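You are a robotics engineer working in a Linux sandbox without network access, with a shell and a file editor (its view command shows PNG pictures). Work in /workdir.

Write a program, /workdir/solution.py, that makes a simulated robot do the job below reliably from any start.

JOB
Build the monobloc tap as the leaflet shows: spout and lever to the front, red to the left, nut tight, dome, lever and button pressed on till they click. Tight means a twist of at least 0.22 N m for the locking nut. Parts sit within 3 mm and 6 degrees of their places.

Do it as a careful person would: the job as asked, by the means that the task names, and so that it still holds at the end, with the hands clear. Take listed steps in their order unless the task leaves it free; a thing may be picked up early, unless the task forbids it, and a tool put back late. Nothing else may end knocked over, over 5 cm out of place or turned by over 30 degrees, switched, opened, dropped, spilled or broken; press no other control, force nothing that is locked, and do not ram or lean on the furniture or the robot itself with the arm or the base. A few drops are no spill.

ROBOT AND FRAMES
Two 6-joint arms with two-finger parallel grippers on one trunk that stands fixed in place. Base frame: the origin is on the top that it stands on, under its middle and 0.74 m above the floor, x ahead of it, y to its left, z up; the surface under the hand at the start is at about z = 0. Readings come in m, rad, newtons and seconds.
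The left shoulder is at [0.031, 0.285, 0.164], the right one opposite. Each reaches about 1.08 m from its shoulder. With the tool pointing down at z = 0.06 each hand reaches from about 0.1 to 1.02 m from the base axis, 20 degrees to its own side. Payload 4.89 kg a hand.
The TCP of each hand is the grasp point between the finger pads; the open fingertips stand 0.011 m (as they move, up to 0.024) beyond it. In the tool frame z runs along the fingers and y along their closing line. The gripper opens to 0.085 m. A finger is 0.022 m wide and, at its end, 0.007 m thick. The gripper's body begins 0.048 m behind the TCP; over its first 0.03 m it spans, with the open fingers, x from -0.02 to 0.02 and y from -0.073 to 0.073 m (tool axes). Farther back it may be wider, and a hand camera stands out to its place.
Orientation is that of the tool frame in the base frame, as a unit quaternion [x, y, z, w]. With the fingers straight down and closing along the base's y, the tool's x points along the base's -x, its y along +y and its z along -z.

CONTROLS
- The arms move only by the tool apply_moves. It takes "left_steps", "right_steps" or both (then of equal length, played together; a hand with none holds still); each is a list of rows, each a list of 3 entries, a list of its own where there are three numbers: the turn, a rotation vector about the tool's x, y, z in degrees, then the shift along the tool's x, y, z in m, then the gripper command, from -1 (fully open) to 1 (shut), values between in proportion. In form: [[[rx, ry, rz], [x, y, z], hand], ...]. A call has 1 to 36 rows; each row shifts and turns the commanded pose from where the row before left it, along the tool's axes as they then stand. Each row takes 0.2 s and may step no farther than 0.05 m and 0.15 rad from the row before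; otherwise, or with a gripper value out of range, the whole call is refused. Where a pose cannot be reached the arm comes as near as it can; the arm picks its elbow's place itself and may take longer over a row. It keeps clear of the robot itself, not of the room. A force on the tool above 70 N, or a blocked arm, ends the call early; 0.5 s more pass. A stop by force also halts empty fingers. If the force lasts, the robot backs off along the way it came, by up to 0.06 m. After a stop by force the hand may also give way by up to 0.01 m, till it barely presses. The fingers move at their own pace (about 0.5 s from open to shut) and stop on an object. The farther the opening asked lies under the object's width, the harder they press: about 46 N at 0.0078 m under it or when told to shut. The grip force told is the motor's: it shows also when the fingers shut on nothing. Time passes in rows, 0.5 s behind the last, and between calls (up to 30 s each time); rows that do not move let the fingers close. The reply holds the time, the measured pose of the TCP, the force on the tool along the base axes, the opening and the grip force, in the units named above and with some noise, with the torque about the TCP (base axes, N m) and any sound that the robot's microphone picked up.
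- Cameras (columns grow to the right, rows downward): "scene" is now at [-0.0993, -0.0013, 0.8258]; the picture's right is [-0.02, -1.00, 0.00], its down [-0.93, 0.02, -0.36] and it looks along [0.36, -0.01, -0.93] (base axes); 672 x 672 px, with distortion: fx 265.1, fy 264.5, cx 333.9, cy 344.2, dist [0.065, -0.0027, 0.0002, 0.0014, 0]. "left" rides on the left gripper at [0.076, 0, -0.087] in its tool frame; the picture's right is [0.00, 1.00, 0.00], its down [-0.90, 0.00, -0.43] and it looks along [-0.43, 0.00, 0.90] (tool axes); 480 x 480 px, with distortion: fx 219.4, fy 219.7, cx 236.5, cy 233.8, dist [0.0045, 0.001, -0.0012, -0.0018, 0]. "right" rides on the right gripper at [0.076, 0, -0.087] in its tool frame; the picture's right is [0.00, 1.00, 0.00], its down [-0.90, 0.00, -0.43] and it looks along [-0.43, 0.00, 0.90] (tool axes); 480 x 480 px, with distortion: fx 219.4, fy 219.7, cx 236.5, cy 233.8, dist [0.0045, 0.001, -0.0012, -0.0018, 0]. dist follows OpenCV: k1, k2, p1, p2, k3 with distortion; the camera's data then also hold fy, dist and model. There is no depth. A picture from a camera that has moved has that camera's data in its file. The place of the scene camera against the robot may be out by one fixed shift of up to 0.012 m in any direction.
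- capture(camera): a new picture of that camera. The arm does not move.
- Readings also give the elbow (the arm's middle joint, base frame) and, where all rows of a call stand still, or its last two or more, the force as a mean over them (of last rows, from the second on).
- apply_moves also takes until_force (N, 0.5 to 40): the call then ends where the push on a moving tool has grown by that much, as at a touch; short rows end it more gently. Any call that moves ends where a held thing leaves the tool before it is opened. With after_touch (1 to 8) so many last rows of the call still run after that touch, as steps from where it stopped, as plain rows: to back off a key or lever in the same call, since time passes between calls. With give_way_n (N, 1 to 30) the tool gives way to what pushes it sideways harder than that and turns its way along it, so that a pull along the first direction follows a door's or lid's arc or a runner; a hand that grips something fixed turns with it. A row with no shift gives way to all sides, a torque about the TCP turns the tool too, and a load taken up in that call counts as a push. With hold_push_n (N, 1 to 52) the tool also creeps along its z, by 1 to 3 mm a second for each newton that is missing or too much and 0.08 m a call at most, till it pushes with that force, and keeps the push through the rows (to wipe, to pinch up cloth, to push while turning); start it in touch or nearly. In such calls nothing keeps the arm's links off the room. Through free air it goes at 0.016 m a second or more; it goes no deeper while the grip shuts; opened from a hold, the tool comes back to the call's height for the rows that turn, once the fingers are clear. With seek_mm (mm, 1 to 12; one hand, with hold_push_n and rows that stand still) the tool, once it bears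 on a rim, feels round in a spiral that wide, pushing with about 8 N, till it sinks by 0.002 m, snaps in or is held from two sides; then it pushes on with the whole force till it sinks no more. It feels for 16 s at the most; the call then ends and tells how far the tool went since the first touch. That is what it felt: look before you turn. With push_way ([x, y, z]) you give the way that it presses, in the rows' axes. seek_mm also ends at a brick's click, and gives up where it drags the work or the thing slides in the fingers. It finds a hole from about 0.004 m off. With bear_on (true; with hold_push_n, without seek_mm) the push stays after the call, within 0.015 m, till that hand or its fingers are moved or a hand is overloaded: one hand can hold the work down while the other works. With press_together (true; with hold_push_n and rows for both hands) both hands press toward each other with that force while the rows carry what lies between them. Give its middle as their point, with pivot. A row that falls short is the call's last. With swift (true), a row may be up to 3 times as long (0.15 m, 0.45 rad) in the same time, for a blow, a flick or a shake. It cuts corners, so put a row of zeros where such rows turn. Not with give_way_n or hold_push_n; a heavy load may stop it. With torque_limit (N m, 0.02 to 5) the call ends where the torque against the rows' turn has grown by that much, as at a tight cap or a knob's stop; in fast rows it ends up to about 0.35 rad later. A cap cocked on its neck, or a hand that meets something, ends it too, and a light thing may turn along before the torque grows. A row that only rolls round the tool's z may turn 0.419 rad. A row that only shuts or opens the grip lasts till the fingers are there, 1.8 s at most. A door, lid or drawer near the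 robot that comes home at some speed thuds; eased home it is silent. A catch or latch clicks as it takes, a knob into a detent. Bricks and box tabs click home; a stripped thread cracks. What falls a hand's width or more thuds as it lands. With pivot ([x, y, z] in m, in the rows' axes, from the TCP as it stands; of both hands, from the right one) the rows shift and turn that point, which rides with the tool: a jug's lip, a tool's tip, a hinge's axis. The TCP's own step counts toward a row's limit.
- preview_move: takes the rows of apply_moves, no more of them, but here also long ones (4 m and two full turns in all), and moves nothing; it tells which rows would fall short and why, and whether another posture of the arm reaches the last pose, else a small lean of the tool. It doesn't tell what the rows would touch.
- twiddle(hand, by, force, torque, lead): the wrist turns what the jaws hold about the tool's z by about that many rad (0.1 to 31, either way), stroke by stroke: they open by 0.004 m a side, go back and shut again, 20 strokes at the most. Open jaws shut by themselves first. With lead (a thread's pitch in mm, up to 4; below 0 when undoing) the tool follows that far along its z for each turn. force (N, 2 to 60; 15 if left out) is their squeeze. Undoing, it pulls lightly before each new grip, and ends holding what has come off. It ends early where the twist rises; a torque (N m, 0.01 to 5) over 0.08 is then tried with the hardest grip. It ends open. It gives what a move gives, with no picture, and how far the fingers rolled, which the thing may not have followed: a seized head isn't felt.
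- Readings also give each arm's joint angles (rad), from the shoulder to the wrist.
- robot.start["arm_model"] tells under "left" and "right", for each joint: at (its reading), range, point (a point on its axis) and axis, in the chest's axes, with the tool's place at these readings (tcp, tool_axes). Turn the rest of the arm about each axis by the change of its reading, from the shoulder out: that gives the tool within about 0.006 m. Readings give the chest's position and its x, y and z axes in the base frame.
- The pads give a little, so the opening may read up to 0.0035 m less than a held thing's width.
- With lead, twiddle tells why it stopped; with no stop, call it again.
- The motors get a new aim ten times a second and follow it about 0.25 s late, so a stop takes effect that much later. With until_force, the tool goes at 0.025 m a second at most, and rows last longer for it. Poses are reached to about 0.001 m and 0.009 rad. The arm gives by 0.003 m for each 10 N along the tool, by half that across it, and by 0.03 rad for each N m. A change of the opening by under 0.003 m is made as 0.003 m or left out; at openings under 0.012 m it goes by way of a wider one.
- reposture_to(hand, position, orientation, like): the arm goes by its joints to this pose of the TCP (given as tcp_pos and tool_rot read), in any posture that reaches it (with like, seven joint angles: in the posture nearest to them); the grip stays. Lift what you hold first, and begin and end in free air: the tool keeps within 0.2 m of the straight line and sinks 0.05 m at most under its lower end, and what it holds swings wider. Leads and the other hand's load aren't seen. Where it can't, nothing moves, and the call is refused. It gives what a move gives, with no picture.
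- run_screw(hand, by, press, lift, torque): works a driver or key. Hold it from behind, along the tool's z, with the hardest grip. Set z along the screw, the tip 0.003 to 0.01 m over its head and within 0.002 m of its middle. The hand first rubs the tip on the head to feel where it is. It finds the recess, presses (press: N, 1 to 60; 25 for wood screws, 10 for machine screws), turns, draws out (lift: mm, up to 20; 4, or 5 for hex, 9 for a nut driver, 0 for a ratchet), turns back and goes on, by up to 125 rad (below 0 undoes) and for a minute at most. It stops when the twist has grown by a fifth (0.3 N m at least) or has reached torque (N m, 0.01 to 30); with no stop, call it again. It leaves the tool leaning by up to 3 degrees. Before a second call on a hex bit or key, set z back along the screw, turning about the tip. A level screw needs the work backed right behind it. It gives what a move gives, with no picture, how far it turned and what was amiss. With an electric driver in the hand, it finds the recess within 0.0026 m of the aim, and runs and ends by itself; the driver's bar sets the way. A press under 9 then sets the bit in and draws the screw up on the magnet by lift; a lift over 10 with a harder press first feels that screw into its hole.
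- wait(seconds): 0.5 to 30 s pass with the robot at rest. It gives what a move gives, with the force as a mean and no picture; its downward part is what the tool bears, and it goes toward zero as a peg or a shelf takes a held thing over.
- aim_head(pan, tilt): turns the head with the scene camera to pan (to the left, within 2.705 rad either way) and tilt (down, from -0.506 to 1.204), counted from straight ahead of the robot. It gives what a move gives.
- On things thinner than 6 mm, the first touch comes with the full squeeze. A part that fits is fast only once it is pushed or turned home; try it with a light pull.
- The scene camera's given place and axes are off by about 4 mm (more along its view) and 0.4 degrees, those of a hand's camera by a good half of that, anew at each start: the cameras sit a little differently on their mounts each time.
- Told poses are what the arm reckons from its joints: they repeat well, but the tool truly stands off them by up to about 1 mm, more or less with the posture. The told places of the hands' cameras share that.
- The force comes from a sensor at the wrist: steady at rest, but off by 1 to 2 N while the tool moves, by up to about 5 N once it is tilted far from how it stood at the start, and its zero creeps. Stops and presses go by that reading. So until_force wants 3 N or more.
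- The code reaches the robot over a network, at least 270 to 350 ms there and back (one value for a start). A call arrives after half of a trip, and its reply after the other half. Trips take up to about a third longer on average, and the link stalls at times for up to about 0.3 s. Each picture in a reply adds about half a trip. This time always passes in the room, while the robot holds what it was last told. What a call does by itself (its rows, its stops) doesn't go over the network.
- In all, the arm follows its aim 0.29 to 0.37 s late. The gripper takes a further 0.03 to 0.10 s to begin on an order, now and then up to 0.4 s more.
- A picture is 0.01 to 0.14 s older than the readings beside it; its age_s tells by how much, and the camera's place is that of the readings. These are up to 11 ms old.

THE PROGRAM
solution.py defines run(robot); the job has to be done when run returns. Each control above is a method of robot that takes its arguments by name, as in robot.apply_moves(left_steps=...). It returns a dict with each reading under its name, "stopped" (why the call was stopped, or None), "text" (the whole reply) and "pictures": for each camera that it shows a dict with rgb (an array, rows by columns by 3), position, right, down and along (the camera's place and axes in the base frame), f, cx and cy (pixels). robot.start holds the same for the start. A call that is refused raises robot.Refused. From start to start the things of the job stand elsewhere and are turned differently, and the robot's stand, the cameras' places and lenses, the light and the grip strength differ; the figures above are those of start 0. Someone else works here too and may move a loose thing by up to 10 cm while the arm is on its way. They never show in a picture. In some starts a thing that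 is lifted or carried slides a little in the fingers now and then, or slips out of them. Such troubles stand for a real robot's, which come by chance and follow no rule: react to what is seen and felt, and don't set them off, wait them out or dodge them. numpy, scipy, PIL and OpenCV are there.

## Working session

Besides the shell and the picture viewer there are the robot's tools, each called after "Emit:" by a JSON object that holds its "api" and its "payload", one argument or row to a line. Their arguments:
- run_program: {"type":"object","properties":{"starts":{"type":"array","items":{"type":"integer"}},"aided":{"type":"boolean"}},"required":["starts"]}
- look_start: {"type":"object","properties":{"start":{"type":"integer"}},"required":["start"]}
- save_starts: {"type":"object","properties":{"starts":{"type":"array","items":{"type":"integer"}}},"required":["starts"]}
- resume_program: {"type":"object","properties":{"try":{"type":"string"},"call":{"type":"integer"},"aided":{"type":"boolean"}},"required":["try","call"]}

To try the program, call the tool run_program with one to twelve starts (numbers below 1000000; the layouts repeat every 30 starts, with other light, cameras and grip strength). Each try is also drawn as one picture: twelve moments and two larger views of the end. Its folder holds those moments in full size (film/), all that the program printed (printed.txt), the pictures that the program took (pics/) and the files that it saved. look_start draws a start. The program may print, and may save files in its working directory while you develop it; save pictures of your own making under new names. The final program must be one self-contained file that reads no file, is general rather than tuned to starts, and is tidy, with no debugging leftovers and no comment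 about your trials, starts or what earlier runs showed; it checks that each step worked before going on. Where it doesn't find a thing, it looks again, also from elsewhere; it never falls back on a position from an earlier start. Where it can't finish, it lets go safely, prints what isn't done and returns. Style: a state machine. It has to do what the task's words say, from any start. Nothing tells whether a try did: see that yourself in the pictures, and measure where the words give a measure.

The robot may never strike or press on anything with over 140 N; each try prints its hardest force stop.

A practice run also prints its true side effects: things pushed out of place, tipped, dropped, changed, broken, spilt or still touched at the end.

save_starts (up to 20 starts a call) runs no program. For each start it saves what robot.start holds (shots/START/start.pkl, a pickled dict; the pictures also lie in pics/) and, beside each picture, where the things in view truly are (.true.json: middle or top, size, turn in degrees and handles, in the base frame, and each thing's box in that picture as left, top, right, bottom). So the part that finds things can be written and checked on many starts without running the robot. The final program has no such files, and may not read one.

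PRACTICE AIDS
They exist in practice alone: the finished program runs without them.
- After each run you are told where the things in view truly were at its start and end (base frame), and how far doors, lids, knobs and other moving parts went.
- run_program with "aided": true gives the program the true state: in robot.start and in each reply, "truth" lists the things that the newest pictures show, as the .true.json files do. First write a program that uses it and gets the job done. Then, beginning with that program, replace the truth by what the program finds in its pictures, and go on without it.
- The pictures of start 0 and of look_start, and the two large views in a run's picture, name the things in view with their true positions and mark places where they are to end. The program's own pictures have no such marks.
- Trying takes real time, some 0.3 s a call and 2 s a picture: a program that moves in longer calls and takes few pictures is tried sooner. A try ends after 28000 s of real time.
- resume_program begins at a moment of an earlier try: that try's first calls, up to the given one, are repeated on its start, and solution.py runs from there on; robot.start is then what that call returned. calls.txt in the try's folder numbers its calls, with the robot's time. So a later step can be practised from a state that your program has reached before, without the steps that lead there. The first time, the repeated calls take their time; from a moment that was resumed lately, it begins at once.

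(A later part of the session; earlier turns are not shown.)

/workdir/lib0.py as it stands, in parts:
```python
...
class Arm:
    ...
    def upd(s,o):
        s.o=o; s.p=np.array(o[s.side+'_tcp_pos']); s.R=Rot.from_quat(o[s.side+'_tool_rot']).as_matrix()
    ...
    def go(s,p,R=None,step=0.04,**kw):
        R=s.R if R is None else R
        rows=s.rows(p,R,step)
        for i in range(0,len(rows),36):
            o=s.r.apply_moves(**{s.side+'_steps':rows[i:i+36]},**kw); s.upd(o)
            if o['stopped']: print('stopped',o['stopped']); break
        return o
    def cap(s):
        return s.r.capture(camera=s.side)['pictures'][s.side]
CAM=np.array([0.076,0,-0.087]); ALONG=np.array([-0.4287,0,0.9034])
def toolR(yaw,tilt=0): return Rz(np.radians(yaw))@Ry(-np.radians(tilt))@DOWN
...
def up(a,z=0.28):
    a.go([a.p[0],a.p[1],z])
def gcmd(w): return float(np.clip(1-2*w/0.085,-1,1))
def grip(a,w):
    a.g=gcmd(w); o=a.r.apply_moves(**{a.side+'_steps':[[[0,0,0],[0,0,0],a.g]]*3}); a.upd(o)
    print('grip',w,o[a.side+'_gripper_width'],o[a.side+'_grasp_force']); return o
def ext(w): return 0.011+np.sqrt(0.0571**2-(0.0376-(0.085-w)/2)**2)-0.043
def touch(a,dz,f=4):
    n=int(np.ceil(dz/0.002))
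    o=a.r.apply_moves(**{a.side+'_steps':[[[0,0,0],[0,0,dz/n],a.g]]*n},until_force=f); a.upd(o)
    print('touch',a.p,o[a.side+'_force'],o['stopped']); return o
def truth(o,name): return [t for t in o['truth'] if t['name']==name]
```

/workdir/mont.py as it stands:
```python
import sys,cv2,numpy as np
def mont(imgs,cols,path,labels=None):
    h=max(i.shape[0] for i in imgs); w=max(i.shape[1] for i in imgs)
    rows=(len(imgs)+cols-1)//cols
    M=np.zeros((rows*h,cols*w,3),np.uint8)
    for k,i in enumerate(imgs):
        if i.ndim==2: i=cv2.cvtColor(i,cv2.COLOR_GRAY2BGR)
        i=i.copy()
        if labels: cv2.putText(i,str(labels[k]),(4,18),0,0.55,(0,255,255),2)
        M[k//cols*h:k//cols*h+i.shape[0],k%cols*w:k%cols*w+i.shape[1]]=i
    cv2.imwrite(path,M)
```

```bash
cd /workdir; cat > vis0.py <<'E'
import numpy as np, cv2, json, pickle, glob
from mont import mont
class Pic:
    def __init__(s,d):
        s.rgb=d['rgb']; s.c=np.array(d['position'],float); s.A=np.array([d['right'],d['down'],d['along']],float)
        u,_,v=np.linalg.svd(s.A); s.A=u@v
        s.K=np.array([[d['f'],0,d['cx']],[0,d.get('fy',d['f']),d['cy']],[0,0,1.]]); s.dist=np.array(d.get('dist',[0]*5),float)
    def proj(s,P):
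        P=np.asarray(P,float); q=(P-s.c)@s.A.T; x=q[...,0]/q[...,2]; y=q[...,1]/q[...,2]
        k1,k2,p1,p2,k3=s.dist; r=x*x+y*y; f=1+k1*r+k2*r*r+k3*r**3
        return np.stack([(x*f+2*p1*x*y+p2*(r+2*x*x))*s.K[0,0]+s.K[0,2],(y*f+p1*(r+2*y*y)+2*p2*x*y)*s.K[1,1]+s.K[1,2]],-1)
    def ray(s,uv):
        n=cv2.undistortPoints(np.array(uv,float).reshape(-1,1,2),s.K,s.dist).reshape(-1,2)
        return np.c_[n,np.ones(len(n))]@s.A
    def at(s,uv,z):
        r=s.ray(uv); return s.c+r*((z-s.c[2])/r[:,2:3])
    def plane(s,o,ex,ey,w,h,res):
        X,Y=np.meshgrid(np.arange(-w/2,w/2,res),np.arange(-h/2,h/2,res))
        uv=s.proj(np.array(o)+X[...,None]*np.array(ex)+Y[...,None]*np.array(ey)).astype(np.float32)
        return cv2.remap(np.ascontiguousarray(s.rgb[...,::-1]),uv[...,0],uv[...,1],cv2.INTER_CUBIC)
    def ortho(s,x,y,z,w,res): return s.plane([x,y,z],[0,-1,0],[-1,0,0],w,w,res)
def load(f):
    f=f.replace('.png','').replace('.json','')
    d=json.load(open(f+'.json')); d['rgb']=cv2.imread(f+'.png')[...,::-1]; return Pic(d)
def grid(im,res,step=0.01):
    im=im.copy(); h,w=im.shape[:2]; n=step/res; ov=im.copy()
    for k in range(-40,41):
        col=(0,0,255) if k==0 else (255,255,0)
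        cv2.line(ov,(int(round(w/2+k*n)),0),(int(round(w/2+k*n)),h),col,1); cv2.line(ov,(0,int(round(h/2+k*n))),(w,int(round(h/2+k*n))),col,1)
    return cv2.addWeighted(im,0.7,ov,0.3,0)
def tri(pics,uvs):
    M=np.zeros((3,3)); b=np.zeros(3)
    for p,uv in zip(pics,uvs):
        r=p.ray(uv)[0]; r/=np.linalg.norm(r); Q=np.eye(3)-np.outer(r,r); M+=Q; b+=Q@p.c
    return np.linalg.solve(M,b)
E
python3 -c "
from vis0 import *
P=[load(f'runs/005_start4/pics/{k}_right') for k in ('021','023','026','043')]+[load('runs/004_start4/pics/002_right')]
def dot(p,ch):
    r=p.rgb.astype(float); m=(r[...,2]-r[...,0]>60)&(r[...,2]>150)&(r[...,1]<170) if ch=='b' else (r[...,0]-r[...,1]>90)&(r[...,2]>60)&(abs(r[...,1]-r[...,2])<25)
    n,l,st,c=cv2.connectedComponentsWithStats(m.astype(np.uint8)); return [(c[i].round(1),st[i,4],p.at(c[i],0.045)[0].round(3)) for i in range(1,n) if st[i,4]>20]
for p in P[:4]: print(dot(p,'b'),dot(p,'r'))
"

```

```text
[(array([385.5,  79.8]), np.int32(210), array([0.254, 0.141, 0.045])), (array([194.1, 164.2]), np.int32(48), array([ 0.345, -0.086,  0.045])), (array([ 40.5, 198.7]), np.int32(33), array([ 0.392, -0.307,  0.045]))] [(array([270.8, 163.5]), np.int32(51), array([0.345, 0.015, 0.045])), (array([ 36.1, 194.1]), np.int32(37), array([ 0.385, -0.31 ,  0.045]))]
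[(array([449.8,   4.2]), np.int32(114), array([0.272, 0.144, 0.045])), (array([178.1, 109.2]), np.int32(86), array([ 0.347, -0.086,  0.045]))] [(array([283.1, 109.2]), np.int32(85), array([0.346, 0.015, 0.045]))]
[(array([269. , 148.9]), np.int32(71), array([ 0.346, -0.087,  0.045]))] [(array([265.1, 237. ]), np.int32(30), array([0.344, 0.015, 0.045]))]
[(array([208.3,   3.1]), np.int32(63), array([ 0.396, -0.322,  0.045])), (array([260.5, 260.1]), np.int32(28), array([ 0.346, -0.091,  0.045]))] [(array([257.6, 320.6]), np.int32(27), array([0.345, 0.009, 0.045]))]
```

```bash
cd /workdir; python3 -c "
from vis0 import *
P=[load(f'runs/005_start4/pics/{k}_right') for k in ('021','023','026','043')]+[load('runs/004_start4/pics/002_right')]
B=tri(P[:4],[(194.1,164.2),(178.1,109.2),(269,148.9),(260.5,260.1)]); R=tri([P[0],P[1],P[3]],[(270.8,163.5),(283.1,109.2),(257.6,320.6)]); print(B,R)
res=0.0004
ims=[grid(P[1].ortho(0.38,-0.035,B[2],0.22,res),res)]
for z in (0.135,0.145): ims.append(grid(P[1].ortho(0.38,-0.035,z,0.22/3,res/3),res/3)); ims.append(grid(P[2].ortho(0.38,-0.035,z,0.22/3,res/3),res/3))
ims.append(grid(P[4].plane([0.38,-0.035,0.12],[0,-1,0],[0,0,-1],0.11,0.11,res/2),res/2))
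mont(ims,3,'v/a.png')
"

```

```text
[ 0.34564364 -0.08737033  0.03950252] [0.34518439 0.01601464 0.03889838]
```

View /workdir/v/a.png

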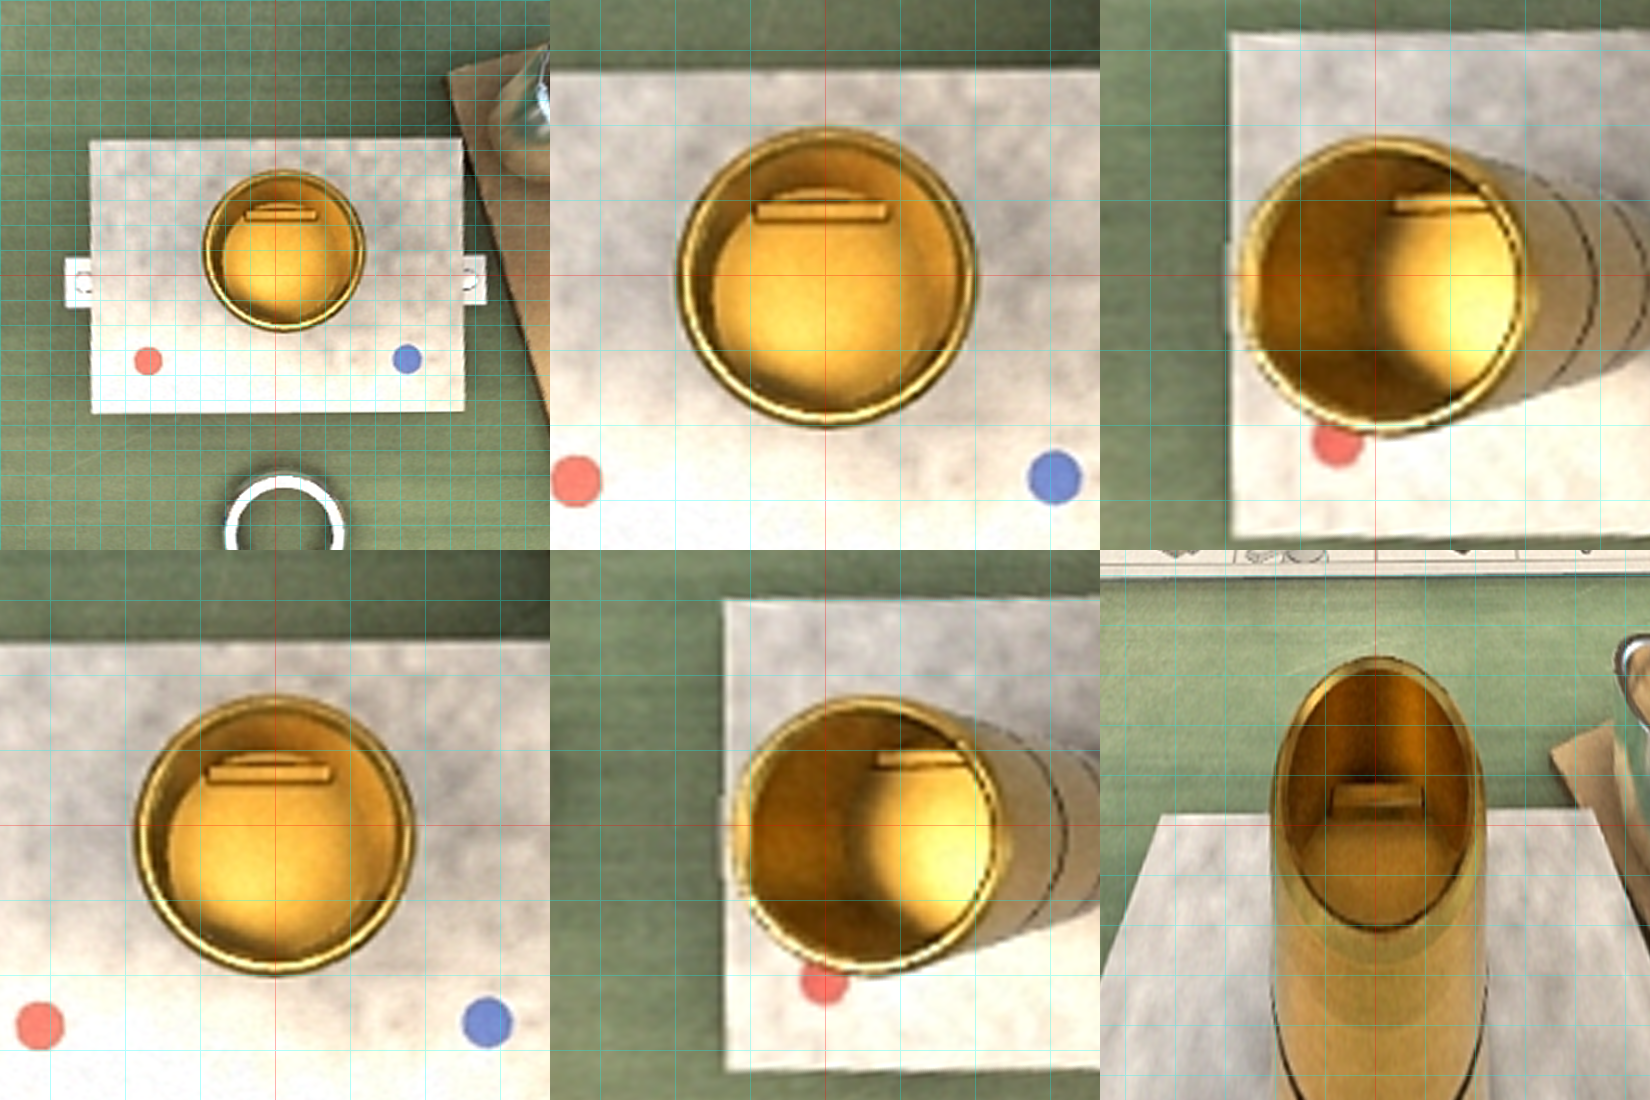

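```bash
cd /workdir; cat >> lib0.py <<'E'
def camat(a,c,yaw,tilt):
    R=toolR(yaw,tilt); p=np.array(c)-R@CAM
    a.go([p[0],p[1],max(a.p[2],p[2])],R); a.go(p,R); print('camat',c,yaw,tilt,a.p,a.o['time_s']); return a.cap()
E
cat lib0.py > solution.py; cat >> solution.py <<'E'
def run(robot):
    a=Arm(robot,'right'); b=Arm(robot,'left')
    b.go([0.35,0.55,0.4],toolR(0))
    camat(a,[0.36,-0.04,0.27],0,0)
    camat(a,[0.43,-0.277,0.27],0,0)
    camat(a,[0.48,-0.277,0.24],0,-10)
    camat(a,[0.43,-0.46,0.10],90,45)
    camat(a,[0.49,-0.45,0.10],90,45)
    camat(a,[0.38,-0.45,0.10],90,45)
    up(a,0.16)
    camat(a,[0.445,-0.44,0.15],0,0)
    camat(a,[0.33,-0.435,0.055],0,35)
    up(a,0.16)
    camat(a,[0.2,-0.081,0.12],0,0)
    camat(a,[0.204,-0.17,0.045],90,40)
    up(a,0.2)
    camat(a,[0.251,0.02,0.045],90,40)
    up(a,0.25)
E
```

```text
(no output)
```

Emit:
{"api": "run_program", "payload": {
  "starts": [8],
  "aided": true
}}

```text
start 8: the program ran to its end; ended at 59 s after 38 calls; force stops 0; side effects: none; picture: runs/010_start8/film.png
truly, at the start (base frame, m): chrome base ring middle [0.204, -0.081, 0.005], turned -179.0 degrees; bearing ring middle [0.251, 0.112, 0.004], turned 93.0 degrees; bearing ring middle [0.506, 0.131, 0.004], turned 99.0 degrees; swivel spout middle [0.433, -0.277, 0.056], turned -93.0 degrees; tap cartridge middle [0.429, 0.067, 0.033], turned -31.0 degrees; locking nut middle [0.447, 0.211, 0.013], turned -94.0 degrees; chrome dome middle [0.336, 0.342, 0.018], turned 165.0 degrees; tap lever middle [0.445, -0.435, 0.018], turned 12.0 degrees; red and blue button middle [0.244, -0.274, 0.005], turned 122.0 degrees; leaflet middle [0.665, -0.061, 0.133], turned -90.0 degrees; spout rest middle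 [0.433, -0.277, 0.031], turned -93.0 degrees
truly, at the end (base frame, m): chrome base ring middle [0.204, -0.081, 0.005], turned -179.0 degrees; bearing ring middle [0.251, 0.112, 0.004], turned 93.0 degrees; bearing ring middle [0.506, 0.131, 0.004], turned 99.0 degrees; swivel spout middle [0.433, -0.277, 0.056], turned -93.0 degrees; tap cartridge middle [0.429, 0.067, 0.033], turned -31.0 degrees; locking nut middle [0.447, 0.211, 0.013], turned -94.0 degrees; chrome dome middle [0.336, 0.342, 0.018], turned 165.0 degrees; tap lever middle [0.445, -0.435, 0.018], turned 12.0 degrees; red and blue button middle [0.244, -0.274, 0.005], turned 122.0 degrees
camat [0.36, -0.04, 0.27] 0 0 [ 0.4358 -0.0397  0.1828] 6.6
camat [0.43, -0.277, 0.27] 0 0 [ 0.506  -0.2771  0.1823] 10.9
camat [0.48, -0.277, 0.24] 0 -10 [ 0.5398 -0.2766  0.1408] 14.2
camat [0.43, -0.46, 0.1] 90 45 [ 0.4299 -0.3448  0.0923] 19.8
camat [0.49, -0.45, 0.1] 90 45 [ 0.4903 -0.3355  0.0927] 23.0
camat [0.38, -0.45, 0.1] 90 45 [ 0.3802 -0.3346  0.0926] 26.4
camat [0.445, -0.44, 0.15] 0 0 [ 0.5204 -0.4394  0.0639] 33.8
camat [0.33, -0.435, 0.055] 0 35 [ 0.4508 -0.4358  0.0631] 37.5
camat [0.2, -0.081, 0.12] 0 0 [ 0.276  -0.0795  0.0338] 44.5
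camat [0.204, -0.17, 0.045] 90 40 [ 0.2243 -0.0629  0.0336] 49.3
camat [0.251, 0.02, 0.045] 90 40 [0.2519 0.1343 0.0278] 55.9
```

```bash
cd /workdir; python3 -c "
from vis0 import *
F=sorted(glob.glob('runs/010_start8/pics/*right.png'))[1:]
P=[load(f) for f in F]; print(len(P))
res=0.0003
e=np.array([np.cos(np.radians(-3)),np.sin(np.radians(-3)),0]); n=np.array([-e[1],e[0],0])
o=np.array([0.433,-0.277,0.05])
ims=[grid(P[k].plane(o,e,[0,0,-1],0.24,0.13,res),res) for k in (3,4,5)]
ims.append(grid(P[1].plane(o+[0,0,0.02],e,-n,0.24,0.1,res),res))
e=np.array([np.cos(np.radians(102)),np.sin(np.radians(102)),0]); n=np.array([-e[1],e[0],0]);o=np.array([0.445,-0.435,0.02])
ims.append(grid(P[7].plane(o,e,[0,0,-1],0.16,0.07,res/1.5),res/1.5))
ims.append(grid(P[6].plane(o+[0,0,0.01],e,-n,0.16,0.07,res/1.5),res/1.5))
ims.append(np.hstack([grid(P[9].plane([0.204,-0.081,0.005],[1,0,0],[0,0,-1],0.08,0.08,0.0002),0.0002),grid(P[8].ortho(0.204,-0.081,0.01,0.08,0.0002),0.0002)]))
ims.append(np.hstack([grid(P[10].plane([0.251,0.112,0.005],[1,0,0],[0,0,-1],0.08,0.08,0.0002),0.0002),grid(load('runs/005_start4/pics/051_left').ortho(0.449,0.251,0.008,0.08,0.0002),0.0002)]))
mont(ims,2,'v/a.png')
"

```

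```text
11
```

View /workdir/v/a.png

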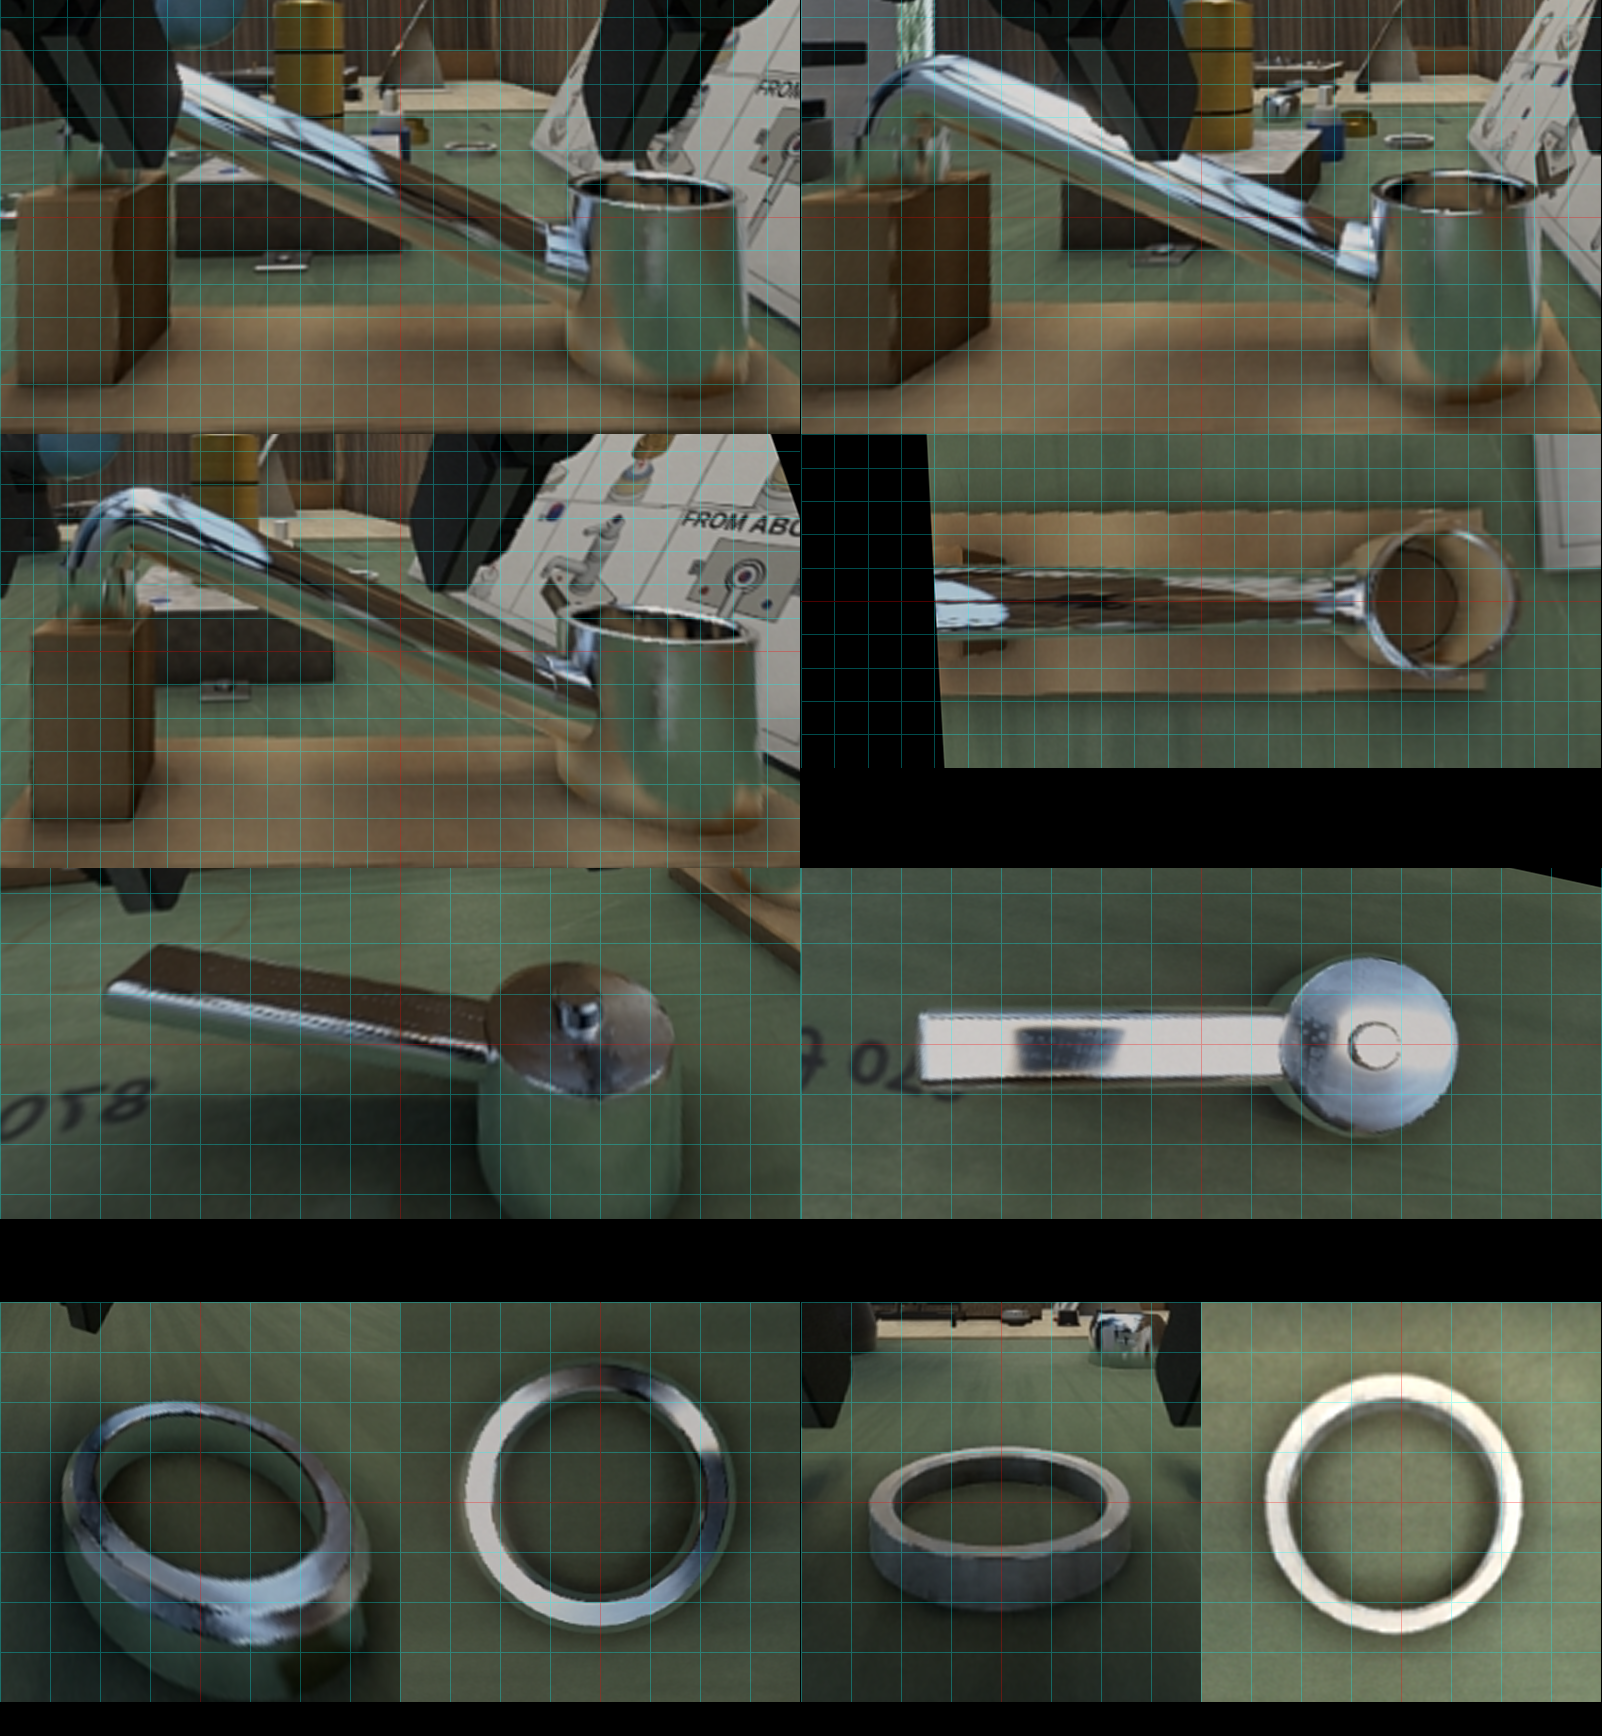

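```bash
cd /workdir
python3 -c "
from vis0 import *
F=sorted(glob.glob('runs/010_start8/pics/*right.png'))[1:]
p=load(F[0])
def dot(p,ch):
    r=p.rgb.astype(float); m=(r[...,2]-r[...,0]>40) if ch=='b' else (r[...,0]-r[...,1]>70)&(r[...,2]>40)&(abs(r[...,1]-r[...,2])<25)
    n,l,st,c=cv2.connectedComponentsWithStats(m.astype(np.uint8)); return [(st[i,4],p.at(c[i],0.039)[0].round(4)) for i in range(1,n) if st[i,4]>20]
print(dot(p,'b'),dot(p,'r'))
"

```

```text
[(np.int32(137), array([ 0.3472, -0.1367,  0.039 ])), (np.int32(271), array([0.4223, 0.054 , 0.039 ])), (np.int32(27), array([ 0.489 , -0.2869,  0.039 ])), (np.int32(51), array([ 0.6603, -0.0552,  0.039 ]))] [(np.int32(89), array([ 0.347 , -0.0337,  0.039 ]))]
```

```bash
cd /workdir; cat >> lib0.py <<'E'
def brief(o,side):
    skip=('chest','head','left' if side=='right' else 'right',side+'_elbow',side+'_joint',side+' joints',side+'_tool_rot')
    print('   ',' | '.join(l for l in o['text'].split('\n') if not l.startswith(skip)))
def still(a,n,**kw):
    o=a.r.apply_moves(**{a.side+'_steps':[[[0,0,0],[0,0,0],a.g]]*n},**kw); a.upd(o); brief(o,a.side); return o
def wrap(a,p): return (a+p/2)%p-p/2
def u(yaw): return np.array([np.cos(np.radians(yaw)),np.sin(np.radians(yaw)),0])
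E
cat lib0.py > solution.py; cat >> solution.py <<'E'
T=np.array([0.380,-0.085,0.0]); Z=np.array([0,0,1.])
def pick(a,name,w,tip,yaw,off=0,near=None,dyaw=None,per=360,h=0.25):
    up(a,0.25)
    ts=truth(a.r.start,name); t=min(ts,key=lambda t:np.linalg.norm(np.array(t['centre'][:2])-near)) if near else ts[0]
    c=np.array(t['centre'])
    if dyaw is not None: yaw=yaw+wrap(t['yaw']+dyaw-yaw,per)
    a.go([c[0],c[1],0.25],toolR(yaw)); grip(a,min(0.085,w+0.025)); a.go([c[0],c[1],0.11+tip/2],toolR(yaw))
    o=a.r.capture(camera=a.side); t=min(truth(o,name),key=lambda t:np.linalg.norm(np.array(t['centre'])-c)); print(t); c=np.array(t['centre'])
    c=c+off*u(t['yaw']+90); z=tip+ext(w)-0.0005
    a.go([c[0],c[1],z+0.03],toolR(yaw)); a.go([c[0],c[1],z],toolR(yaw),step=0.01); grip(a,0); up(a,h); a.cap()
    return yaw,t
def over(a,z,yaw,off=np.zeros(3)):
    a.go(T+off+Z*max(a.p[2],z+0.02),toolR(yaw)); a.go(T+off+Z*z,toolR(yaw),step=0.01); a.cap()
def see(a,yaw=0):
    a.go(T+Z*0.3+0.03*u(yaw),toolR(yaw)); o=a.r.capture(camera=a.side); print([(t['name'],t['centre'],t['yaw'],t['tilt']) for t in o['truth'] if np.linalg.norm(np.array(t['centre'][:2])-T[:2])<0.1])
def ring(a,name,w,near,yaw):
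    pick(a,name,w,0.001,yaw,near=near,h=0.2); over(a,0.133+0.005+0.02,0); brief(touch(a,0.06,5),a.side); a.cap(); brief(grip(a,w+0.01),a.side); up(a,0.2); see(a)
def park(a):
    up(a,0.35); a.go([0.35,0.5 if a.side=='left' else -0.5,0.35],toolR(0))
def run(robot):
    a=Arm(robot,'right'); b=Arm(robot,'left'); park(b)
    ring(a,'chrome base ring',0.057,None,0)
    ring(a,'bearing ring',0.051,(0.251,0.112),0)
    # spout: tube 0.055 from axis
    yaw,t=pick(a,'swivel spout',0.02,0.034,0,off=0.0765-0.055,dyaw=90,h=0.23)
    zs=0.034+0.024-0.009
    over(a,0.133+zs+0.005,0,off=np.array([-0.055,0,0])); brief(touch(a,0.07,5),a.side); brief(touch(a,0.03,8),a.side); a.cap(); grip(a,0.045); up(a,0.25); see(a)
    park(a)
    ring(b,'bearing ring',0.051,(0.506,0.131),0)
    yaw,t=pick(b,'tap cartridge',0.009,0.050,0,dyaw=0,per=90,h=0.25)
    print('cart yaw',yaw,t['yaw'])
    over(b,0.133+0.005+0.074,wrap(yaw-t['yaw'],360)); brief(touch(b,0.05,5),b.side); b.cap(); grip(b,0.03); up(b,0.25); see(b)
    yaw,t=pick(b,'locking nut',0.033,0.016,0,dyaw=30,per=60,h=0.25)
    over(b,0.21,0); brief(touch(b,0.06,5),b.side); b.cap()
    o=robot.twiddle(hand='left',by=12,force=25,torque=0.3,lead=1.5); b.upd(o); brief(o,'left'); b.g=gcmd(o['left_gripper_width']); b.cap()
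    up(b,0.25); see(b)
E
```

```text
(no output)
```

Emit:
{"api": "run_program", "payload": {
  "starts": [8],
  "aided": true
}}

```text
start 8: the program ran to its end; ended at 225 s after 120 calls; force stops 0; side effects: none; picture: runs/011_start8/film.png
truly, at the start (base frame, m): chrome base ring middle [0.204, -0.081, 0.005], turned -179.0 degrees; bearing ring middle [0.251, 0.112, 0.004], turned 93.0 degrees; bearing ring middle [0.506, 0.131, 0.004], turned 99.0 degrees; swivel spout middle [0.433, -0.277, 0.056], turned -93.0 degrees; tap cartridge middle [0.429, 0.067, 0.033], turned -31.0 degrees; locking nut middle [0.447, 0.211, 0.013], turned -94.0 degrees; chrome dome middle [0.336, 0.342, 0.018], turned 165.0 degrees; tap lever middle [0.445, -0.435, 0.018], turned 12.0 degrees; red and blue button middle [0.244, -0.274, 0.005], turned 122.0 degrees; leaflet middle [0.665, -0.061, 0.133], turned -90.0 degrees; spout rest middle [0.433, -0.277, 0.031], turned -93.0 degrees
truly, at the end (base frame, m): chrome base ring middle [0.38, -0.085, 0.043], turned 179.0 degrees; bearing ring middle [0.38, -0.085, 0.052], turned 94.0 degrees; bearing ring middle [0.505, 0.107, 0.004], turned 99.0 degrees; swivel spout middle [0.303, -0.085, 0.102], turned -90.0 degrees; tap cartridge middle [0.38, -0.085, 0.138], turned -2.0 degrees; locking nut middle [0.38, -0.085, 0.139], turned -146.0 degrees; chrome dome middle [0.336, 0.342, 0.018], turned 165.0 degrees; tap lever middle [0.445, -0.435, 0.018], turned 12.0 degrees; red and blue button middle [0.244, -0.274, 0.005], turned 122.0 degrees; leaflet middle [0.665, -0.061, 0.133], turned -90.0 degrees; spout rest middle [0.433, -0.277, 0.031], turned -93.0 degrees; mixer tap carton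 middle [0.655, -0.515, 0.035], turned -93.0 degrees
ft_grasp_force: 0.1
[('chrome base ring', [0.38, -0.085, 0.043], 179.0, 0), ('bearing ring', [0.38, -0.085, 0.052], 94.0, 0), ('swivel spout', [0.303, -0.085, 0.102], -90.0, 1)]
grip 0.034 0.0335 0.0
{'name': 'tap cartridge', 'centre': [0.429, 0.067, 0.033], 'size': [0.035, 0.035, 0.066], 'yaw': -31.0, 'tilt': 0, 'foot_top_z': [0.0, 0.066]}
grip 0 0.0088 48.2
cart yaw -31.0 -31.0
touch [ 0.3807 -0.0852  0.1792] [0.0, 0.4, 0.6] stopped in row 19 (left hand): the force on the tool changed by as much as was asked; the commanded pose now lies on the row's line, as far along as the tool got
    time_s: 171.8 | left_tcp_pos: [0.3807, -0.0852, 0.1792] | left_force: [0.0, 0.4, 0.6] | left_wrist_torque: [-0.07, 0.0, -0.02] | left_gripper_width: 0.0088 | left_grasp_force: 48.0 | stopped in row 19 (left hand): the force on the tool changed by as much as was asked; the commanded pose now lies on the row's line, as far along as the tool got
grip 0.03 0.0295 0.1
[('chrome base ring', [0.38, -0.085, 0.043], 179.0, 0), ('bearing ring', [0.38, -0.085, 0.052], 94.0, 0), ('swivel spout', [0.303, -0.085, 0.102], -90.0, 1), ('tap cartridge', [0.379, -0.085, 0.137], 0.0, 3)]
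grip 0.058 0.0575 0.0
{'name': 'locking nut', 'centre': [0.447, 0.211, 0.013], 'size': [0.047, 0.047, 0.026], 'yaw': -94.0, 'tilt': 0, 'foot_top_z': [0.0, 0.026]}
grip 0 0.0315 47.8
touch [ 0.3803 -0.0852  0.1657] [-0.2, -0.2, 0.6] stopped in row 25 (left hand): the force on the tool changed by as much as was asked; the commanded pose now lies on the row's line, as far along as the tool got
    time_s: 204.7 | left_tcp_pos: [0.3803, -0.0852, 0.1657] | left_force: [-0.2, -0.2, 0.6] | left_wrist_torque: [-0.01, -0.04, -0.02] | left_gripper_width: 0.0315 | left_grasp_force: 47.4 | stopped in row 25 (left hand): the force on the tool changed by as much as was asked; the commanded pose now lies on the row's line, as far along as the tool got
    time_s: 221.0 | left_tcp_pos: [0.3797, -0.085, 0.1657] | left_force: [0.0, 0.1, 0.1] | left_mean force: [-0.11, 0.04, 0.18] | left_wrist_torque: [-0.02, 0.0, -0.01] | left_gripper_width: 0.048 | left_grasp_force: 0.0 | fingers rolled: 0.768 | strokes: 2 | stopped: the twist at the wrist rose to the torque asked for
[('chrome base ring', [0.38, -0.085, 0.043], 179.0, 0), ('bearing ring', [0.38, -0.085, 0.052], 94.0, 0), ('swivel spout', [0.303, -0.085, 0.102], -90.0, 1), ('tap cartridge', [0.38, -0.085, 0.138], -2.0, 0), ('locking nut', [0.38, -0.085, 0.139], -146.0, 0)]
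```

```bash
cd /workdir; cut -c1-330 runs/011_start8/printed.txt | grep -v "^    time" | sed 's/stopped in row.*/STOP/' | head -32; python3 -c "
from vis0 import *
F=sorted(glob.glob('runs/011_start8/pics/*.png'))[3:]
print(len(F))
mont([cv2.resize(cv2.imread(f)[60:380,100:380],None,fx=0.95,fy=0.95,interpolation=cv2.INTER_AREA) for f in F],6,'v/b.png',[f[-13:] for f in F])
"

```

```text
grip 0.082 0.082 0.1
{'name': 'chrome base ring', 'centre': [0.204, -0.081, 0.005], 'size': [0.057, 0.057, 0.01], 'yaw': -179.0, 'tilt': 0, 'foot_top_z': [0.0, 0.01]}
grip 0 0.0568 48.0
touch [ 0.3795 -0.085   0.0983] [0.2, 0.4, -0.5] None
grip 0.067 0.0668 0.0
[('chrome base ring', [0.38, -0.085, 0.043], 179.0, 0)]
grip 0.076 0.0767 0.2
{'name': 'bearing ring', 'centre': [0.251, 0.112, 0.004], 'size': [0.051, 0.051, 0.008], 'yaw': 93.0, 'tilt': 0, 'foot_top_z': [0.0, 0.008]}
grip 0 0.0508 47.3
touch [ 0.381  -0.0845  0.1497] [0.1, 0.5, -0.4] STOP
grip 0.061 0.0615 0.0
[('chrome base ring', [0.38, -0.085, 0.043], 179.0, 0), ('bearing ring', [0.38, -0.085, 0.052], 94.0, 0)]
grip 0.045 0.0455 0.1
{'name': 'swivel spout', 'centre': [0.433, -0.277, 0.056], 'size': [0.051, 0.204, 0.093], 'yaw': -93.0, 'tilt': 0, 'foot_top_z': [0.009, 0.102]}
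grip 0 0.0208 47.8
touch [ 0.326  -0.085   0.1169] [0.0, 0.6, -2.8] None
touch [ 0.3259 -0.0851  0.106 ] [-0.6, 0.2, -2.0] STOP
grip 0.045 0.0447 0.0
[('chrome base ring', [0.38, -0.085, 0.043], 179.0, 0), ('bearing ring', [0.38, -0.085, 0.052], 94.0, 0), ('swivel spout', [0.303, -0.085, 0.102], -90.0, 1)]
grip 0.076 0.0765 0.1
{'name': 'bearing ring', 'centre': [0.506, 0.131, 0.004], 'size': [0.051, 0.051, 0.008], 'yaw': 99.0, 'tilt': 0, 'foot_top_z': [0.0, 0.008]}
grip 0 0.0 38.4
stopped STOP
touch [ 0.3802 -0.0844  0.1239] [0.2, 0.0, 0.7] STOP
grip 0.061 0.0112 0.1
[('chrome base ring', [0.38, -0.085, 0.043], 179.0, 0), ('bearing ring', [0.38, -0.085, 0.052], 94.0, 0), ('swivel spout', [0.303, -0.085, 0.102], -90.0, 1)]
grip 0.034 0.0335 0.0
{'name': 'tap cartridge', 'centre': [0.429, 0.067, 0.033], 'size': [0.035, 0.035, 0.066], 'yaw': -31.0, 'tilt': 0, 'foot_top_z': [0.0, 0.066]}
grip 0 0.0088 48.2
cart yaw -31.0 -31.0
touch [ 0.3807 -0.0852  0.1792] [0.0, 0.4, 0.6] STOP
grip 0.03 0.0295 0.1
31
```

View /workdir/v/b.png

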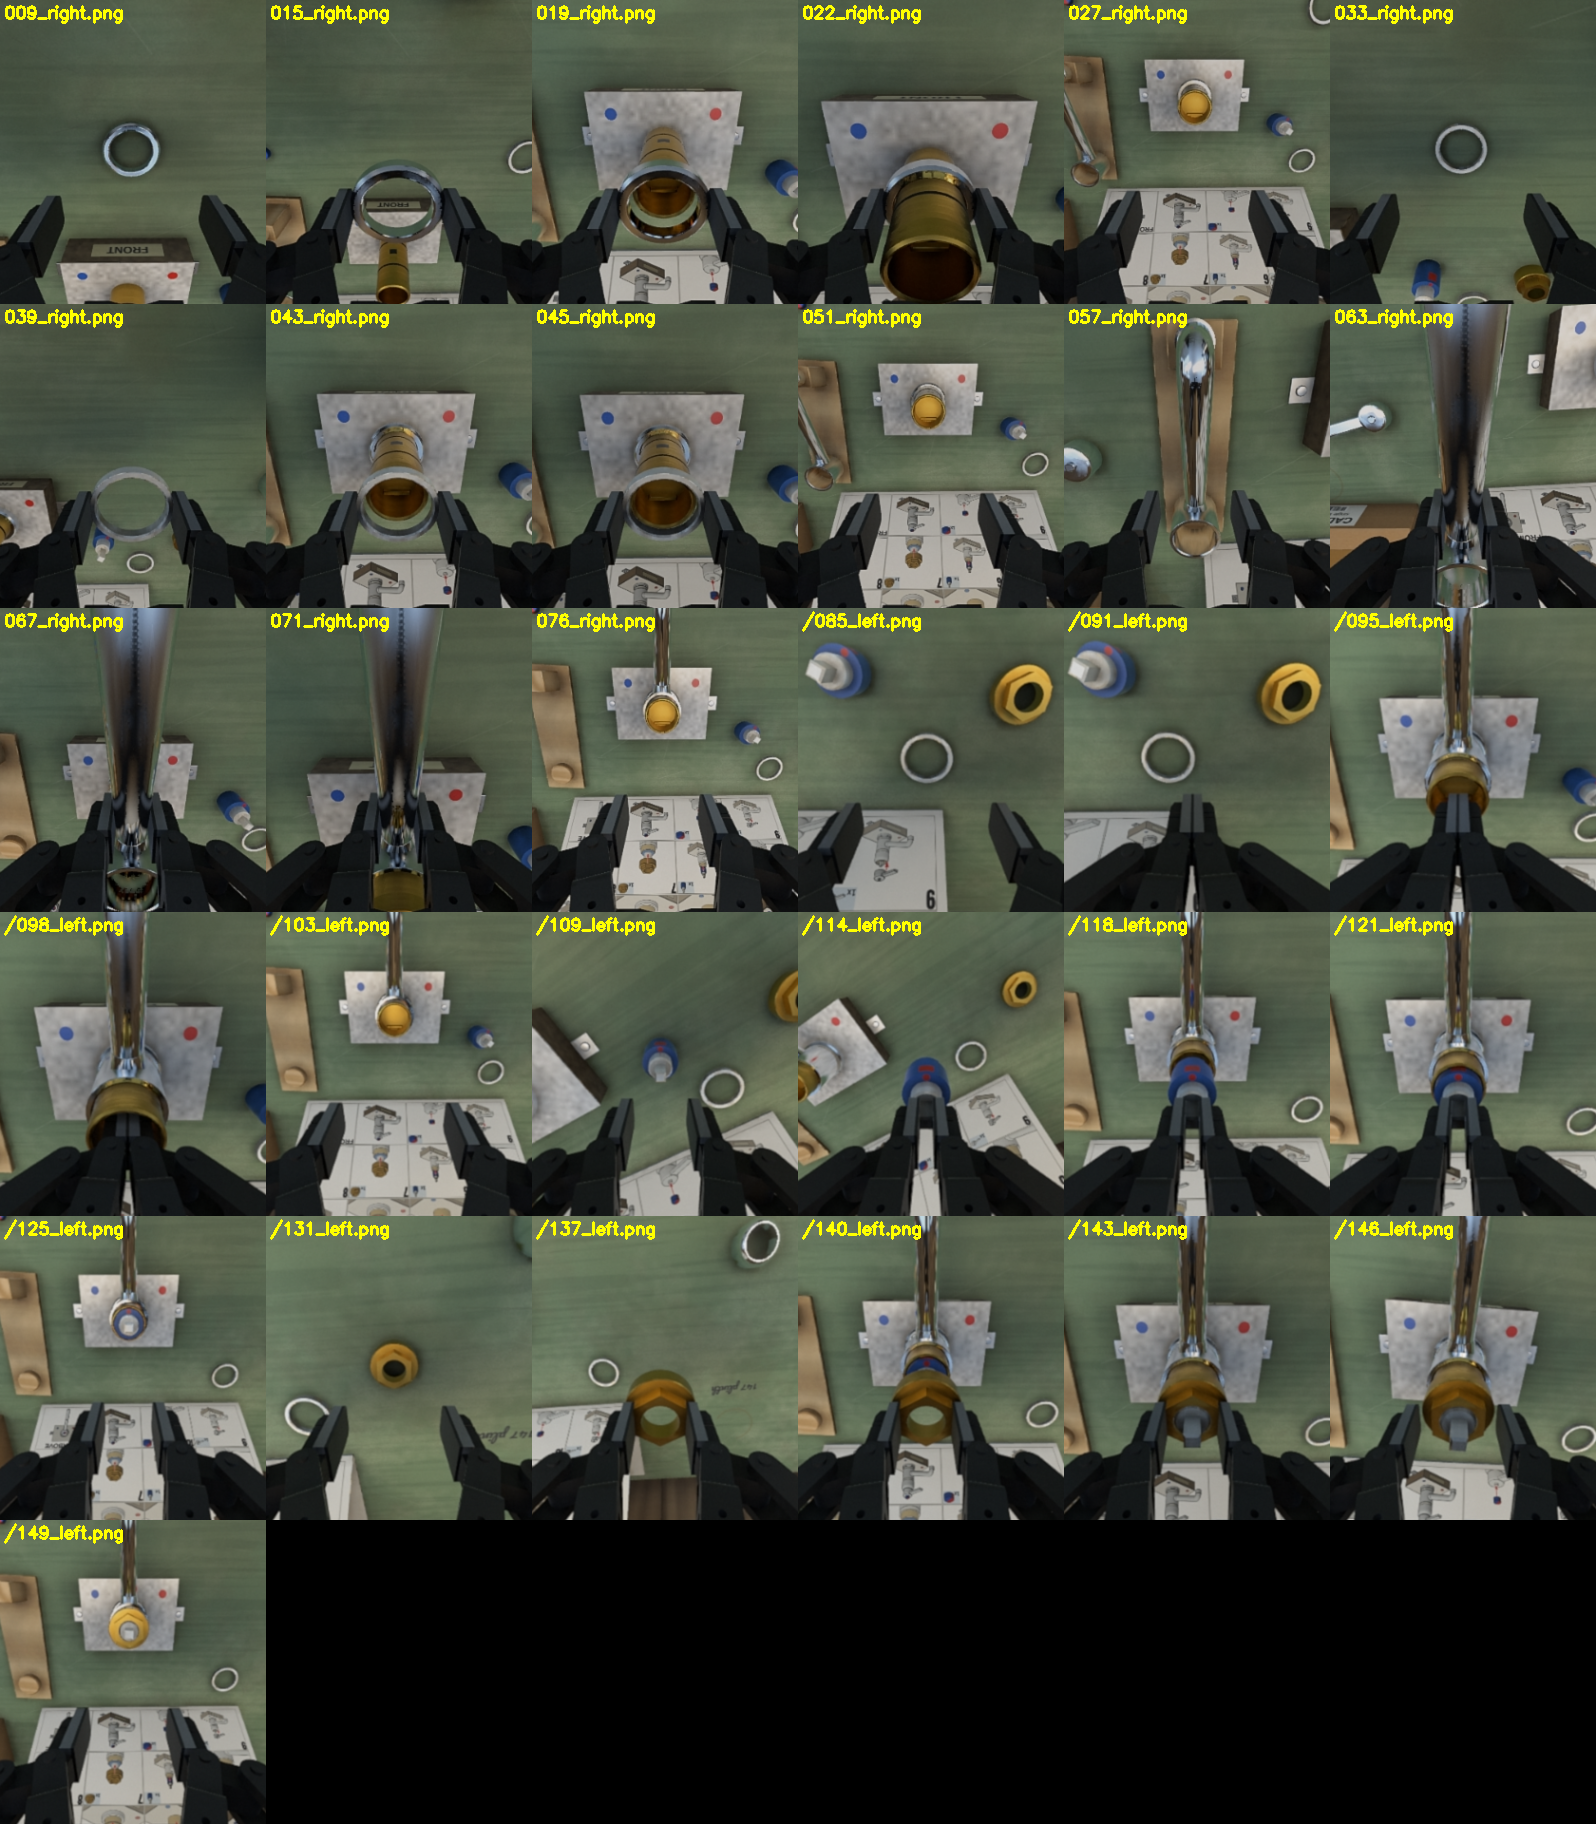

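```bash
cd /workdir
grep -n capture runs/011_start8/calls.txt | sed -n '11,16p'; python3 - <<'E'
s=open('/workdir/solution.py').read()
s=s[:s.index('def run(robot)')]
s=s.replace("ts=truth(a.r.start,name); t=min(ts,key=lambda t:np.linalg.norm(np.array(t['centre'][:2])-near)) if near else ts[0]","t=K[name]")
s=s.replace("    a.go([c[0],c[1],z+0.03],toolR(yaw)); a.go([c[0],c[1],z],toolR(yaw),step=0.01); grip(a,0); up(a,h); a.cap()\n",
"""    a.go([c[0],c[1],z+0.03],toolR(yaw)); o=a.r.capture(camera=a.side); t=min(truth(o,name),key=lambda t:np.linalg.norm(np.array(t['centre'])-c)); c=np.array(t['centre'])+off*u(t['yaw']+90)
    a.go([c[0],c[1],z+0.03],toolR(yaw)); a.go([c[0],c[1],z],toolR(yaw),step=0.01); grip(a,0); up(a,h); a.cap()
""")
s+='''
K={n:dict(centre=c,yaw=y) for n,c,y in [('bearing ring',[0.506,0.131,0.004],99),('tap cartridge',[0.429,0.067,0.033],-31),('locking nut',[0.447,0.211,0.013],-94),('chrome dome',[0.336,0.342,0.018],165),('tap lever',[0.445,-0.435,0.018],12),('red and blue button',[0.244,-0.274,0.005],122)]}
def press(a,n=20):
    for k in range(n):
        o=a.r.apply_moves(**{a.side+'_steps':[[[0,0,0],[0,0,0.001],a.g]]}); a.upd(o); print('   press',a.p[2],o[a.side+'_force'],o[a.side+'_gripper_width'],{k:v for k,v in o.items() if 'sound' in k or 'heard' in k},o['stopped'])
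        if o[a.side+'_force'][2]>45: break
    brief(o,a.side)
def run(robot):
    a=Arm(robot,'right'); b=Arm(robot,'left'); park(a)
    ring(b,'bearing ring',0.051,(0.506,0.131),0)
    yaw,t=pick(b,'tap cartridge',0.009,0.050,45,dyaw=0,per=90,h=0.25)
    over(b,0.133+0.005+0.074,wrap(yaw-t['yaw']-90,360)); brief(touch(b,0.05,5),b.side); b.cap(); grip(b,0.03); up(b,0.25); see(b)
    yaw,t=pick(b,'locking nut',0.033,0.016,0,dyaw=30,per=60,h=0.25)
    over(b,0.21,0); brief(touch(b,0.06,5),b.side); b.cap()
    o=robot.twiddle(hand='left',by=20,force=25,torque=0.3,lead=1.5); b.upd(o); brief(o,'left'); b.g=gcmd(o['left_gripper_width']); b.cap()
    up(b,0.25); see(b)
    pick(b,'chrome dome',0.053,0.008,0,h=0.25)
    over(b,0.20,0); brief(touch(b,0.07,5),b.side); b.cap(); press(b); b.cap(); grip(b,0.075); up(b,0.25); see(b); park(b)
    yaw,t=pick(a,'tap lever',0.04,0.008,0,off=0.0365,dyaw=90,h=0.25)
    over(a,0.21,0); brief(touch(a,0.07,5),a.side); a.cap(); press(a); a.cap(); grip(a,0.06); up(a,0.25); see(a)
    yaw,t=pick(a,'red and blue button',0.018,0.002,0,dyaw=90,per=180,h=0.25)
    over(a,0.225,wrap(yaw-t['yaw']-90,180)); brief(touch(a,0.04,4),a.side); a.cap(); press(a); a.cap(); grip(a,0.04); up(a,0.25); see(a)
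'''
open('/workdir/solution.py','w').write(s)
E
```

```text
45:45 73.8 s capture
50:50 82.0 s capture
53:53 86.8 s capture
56:56 98.0 s capture
60:60 103.8 s capture
67:67 119.3 s capture
```

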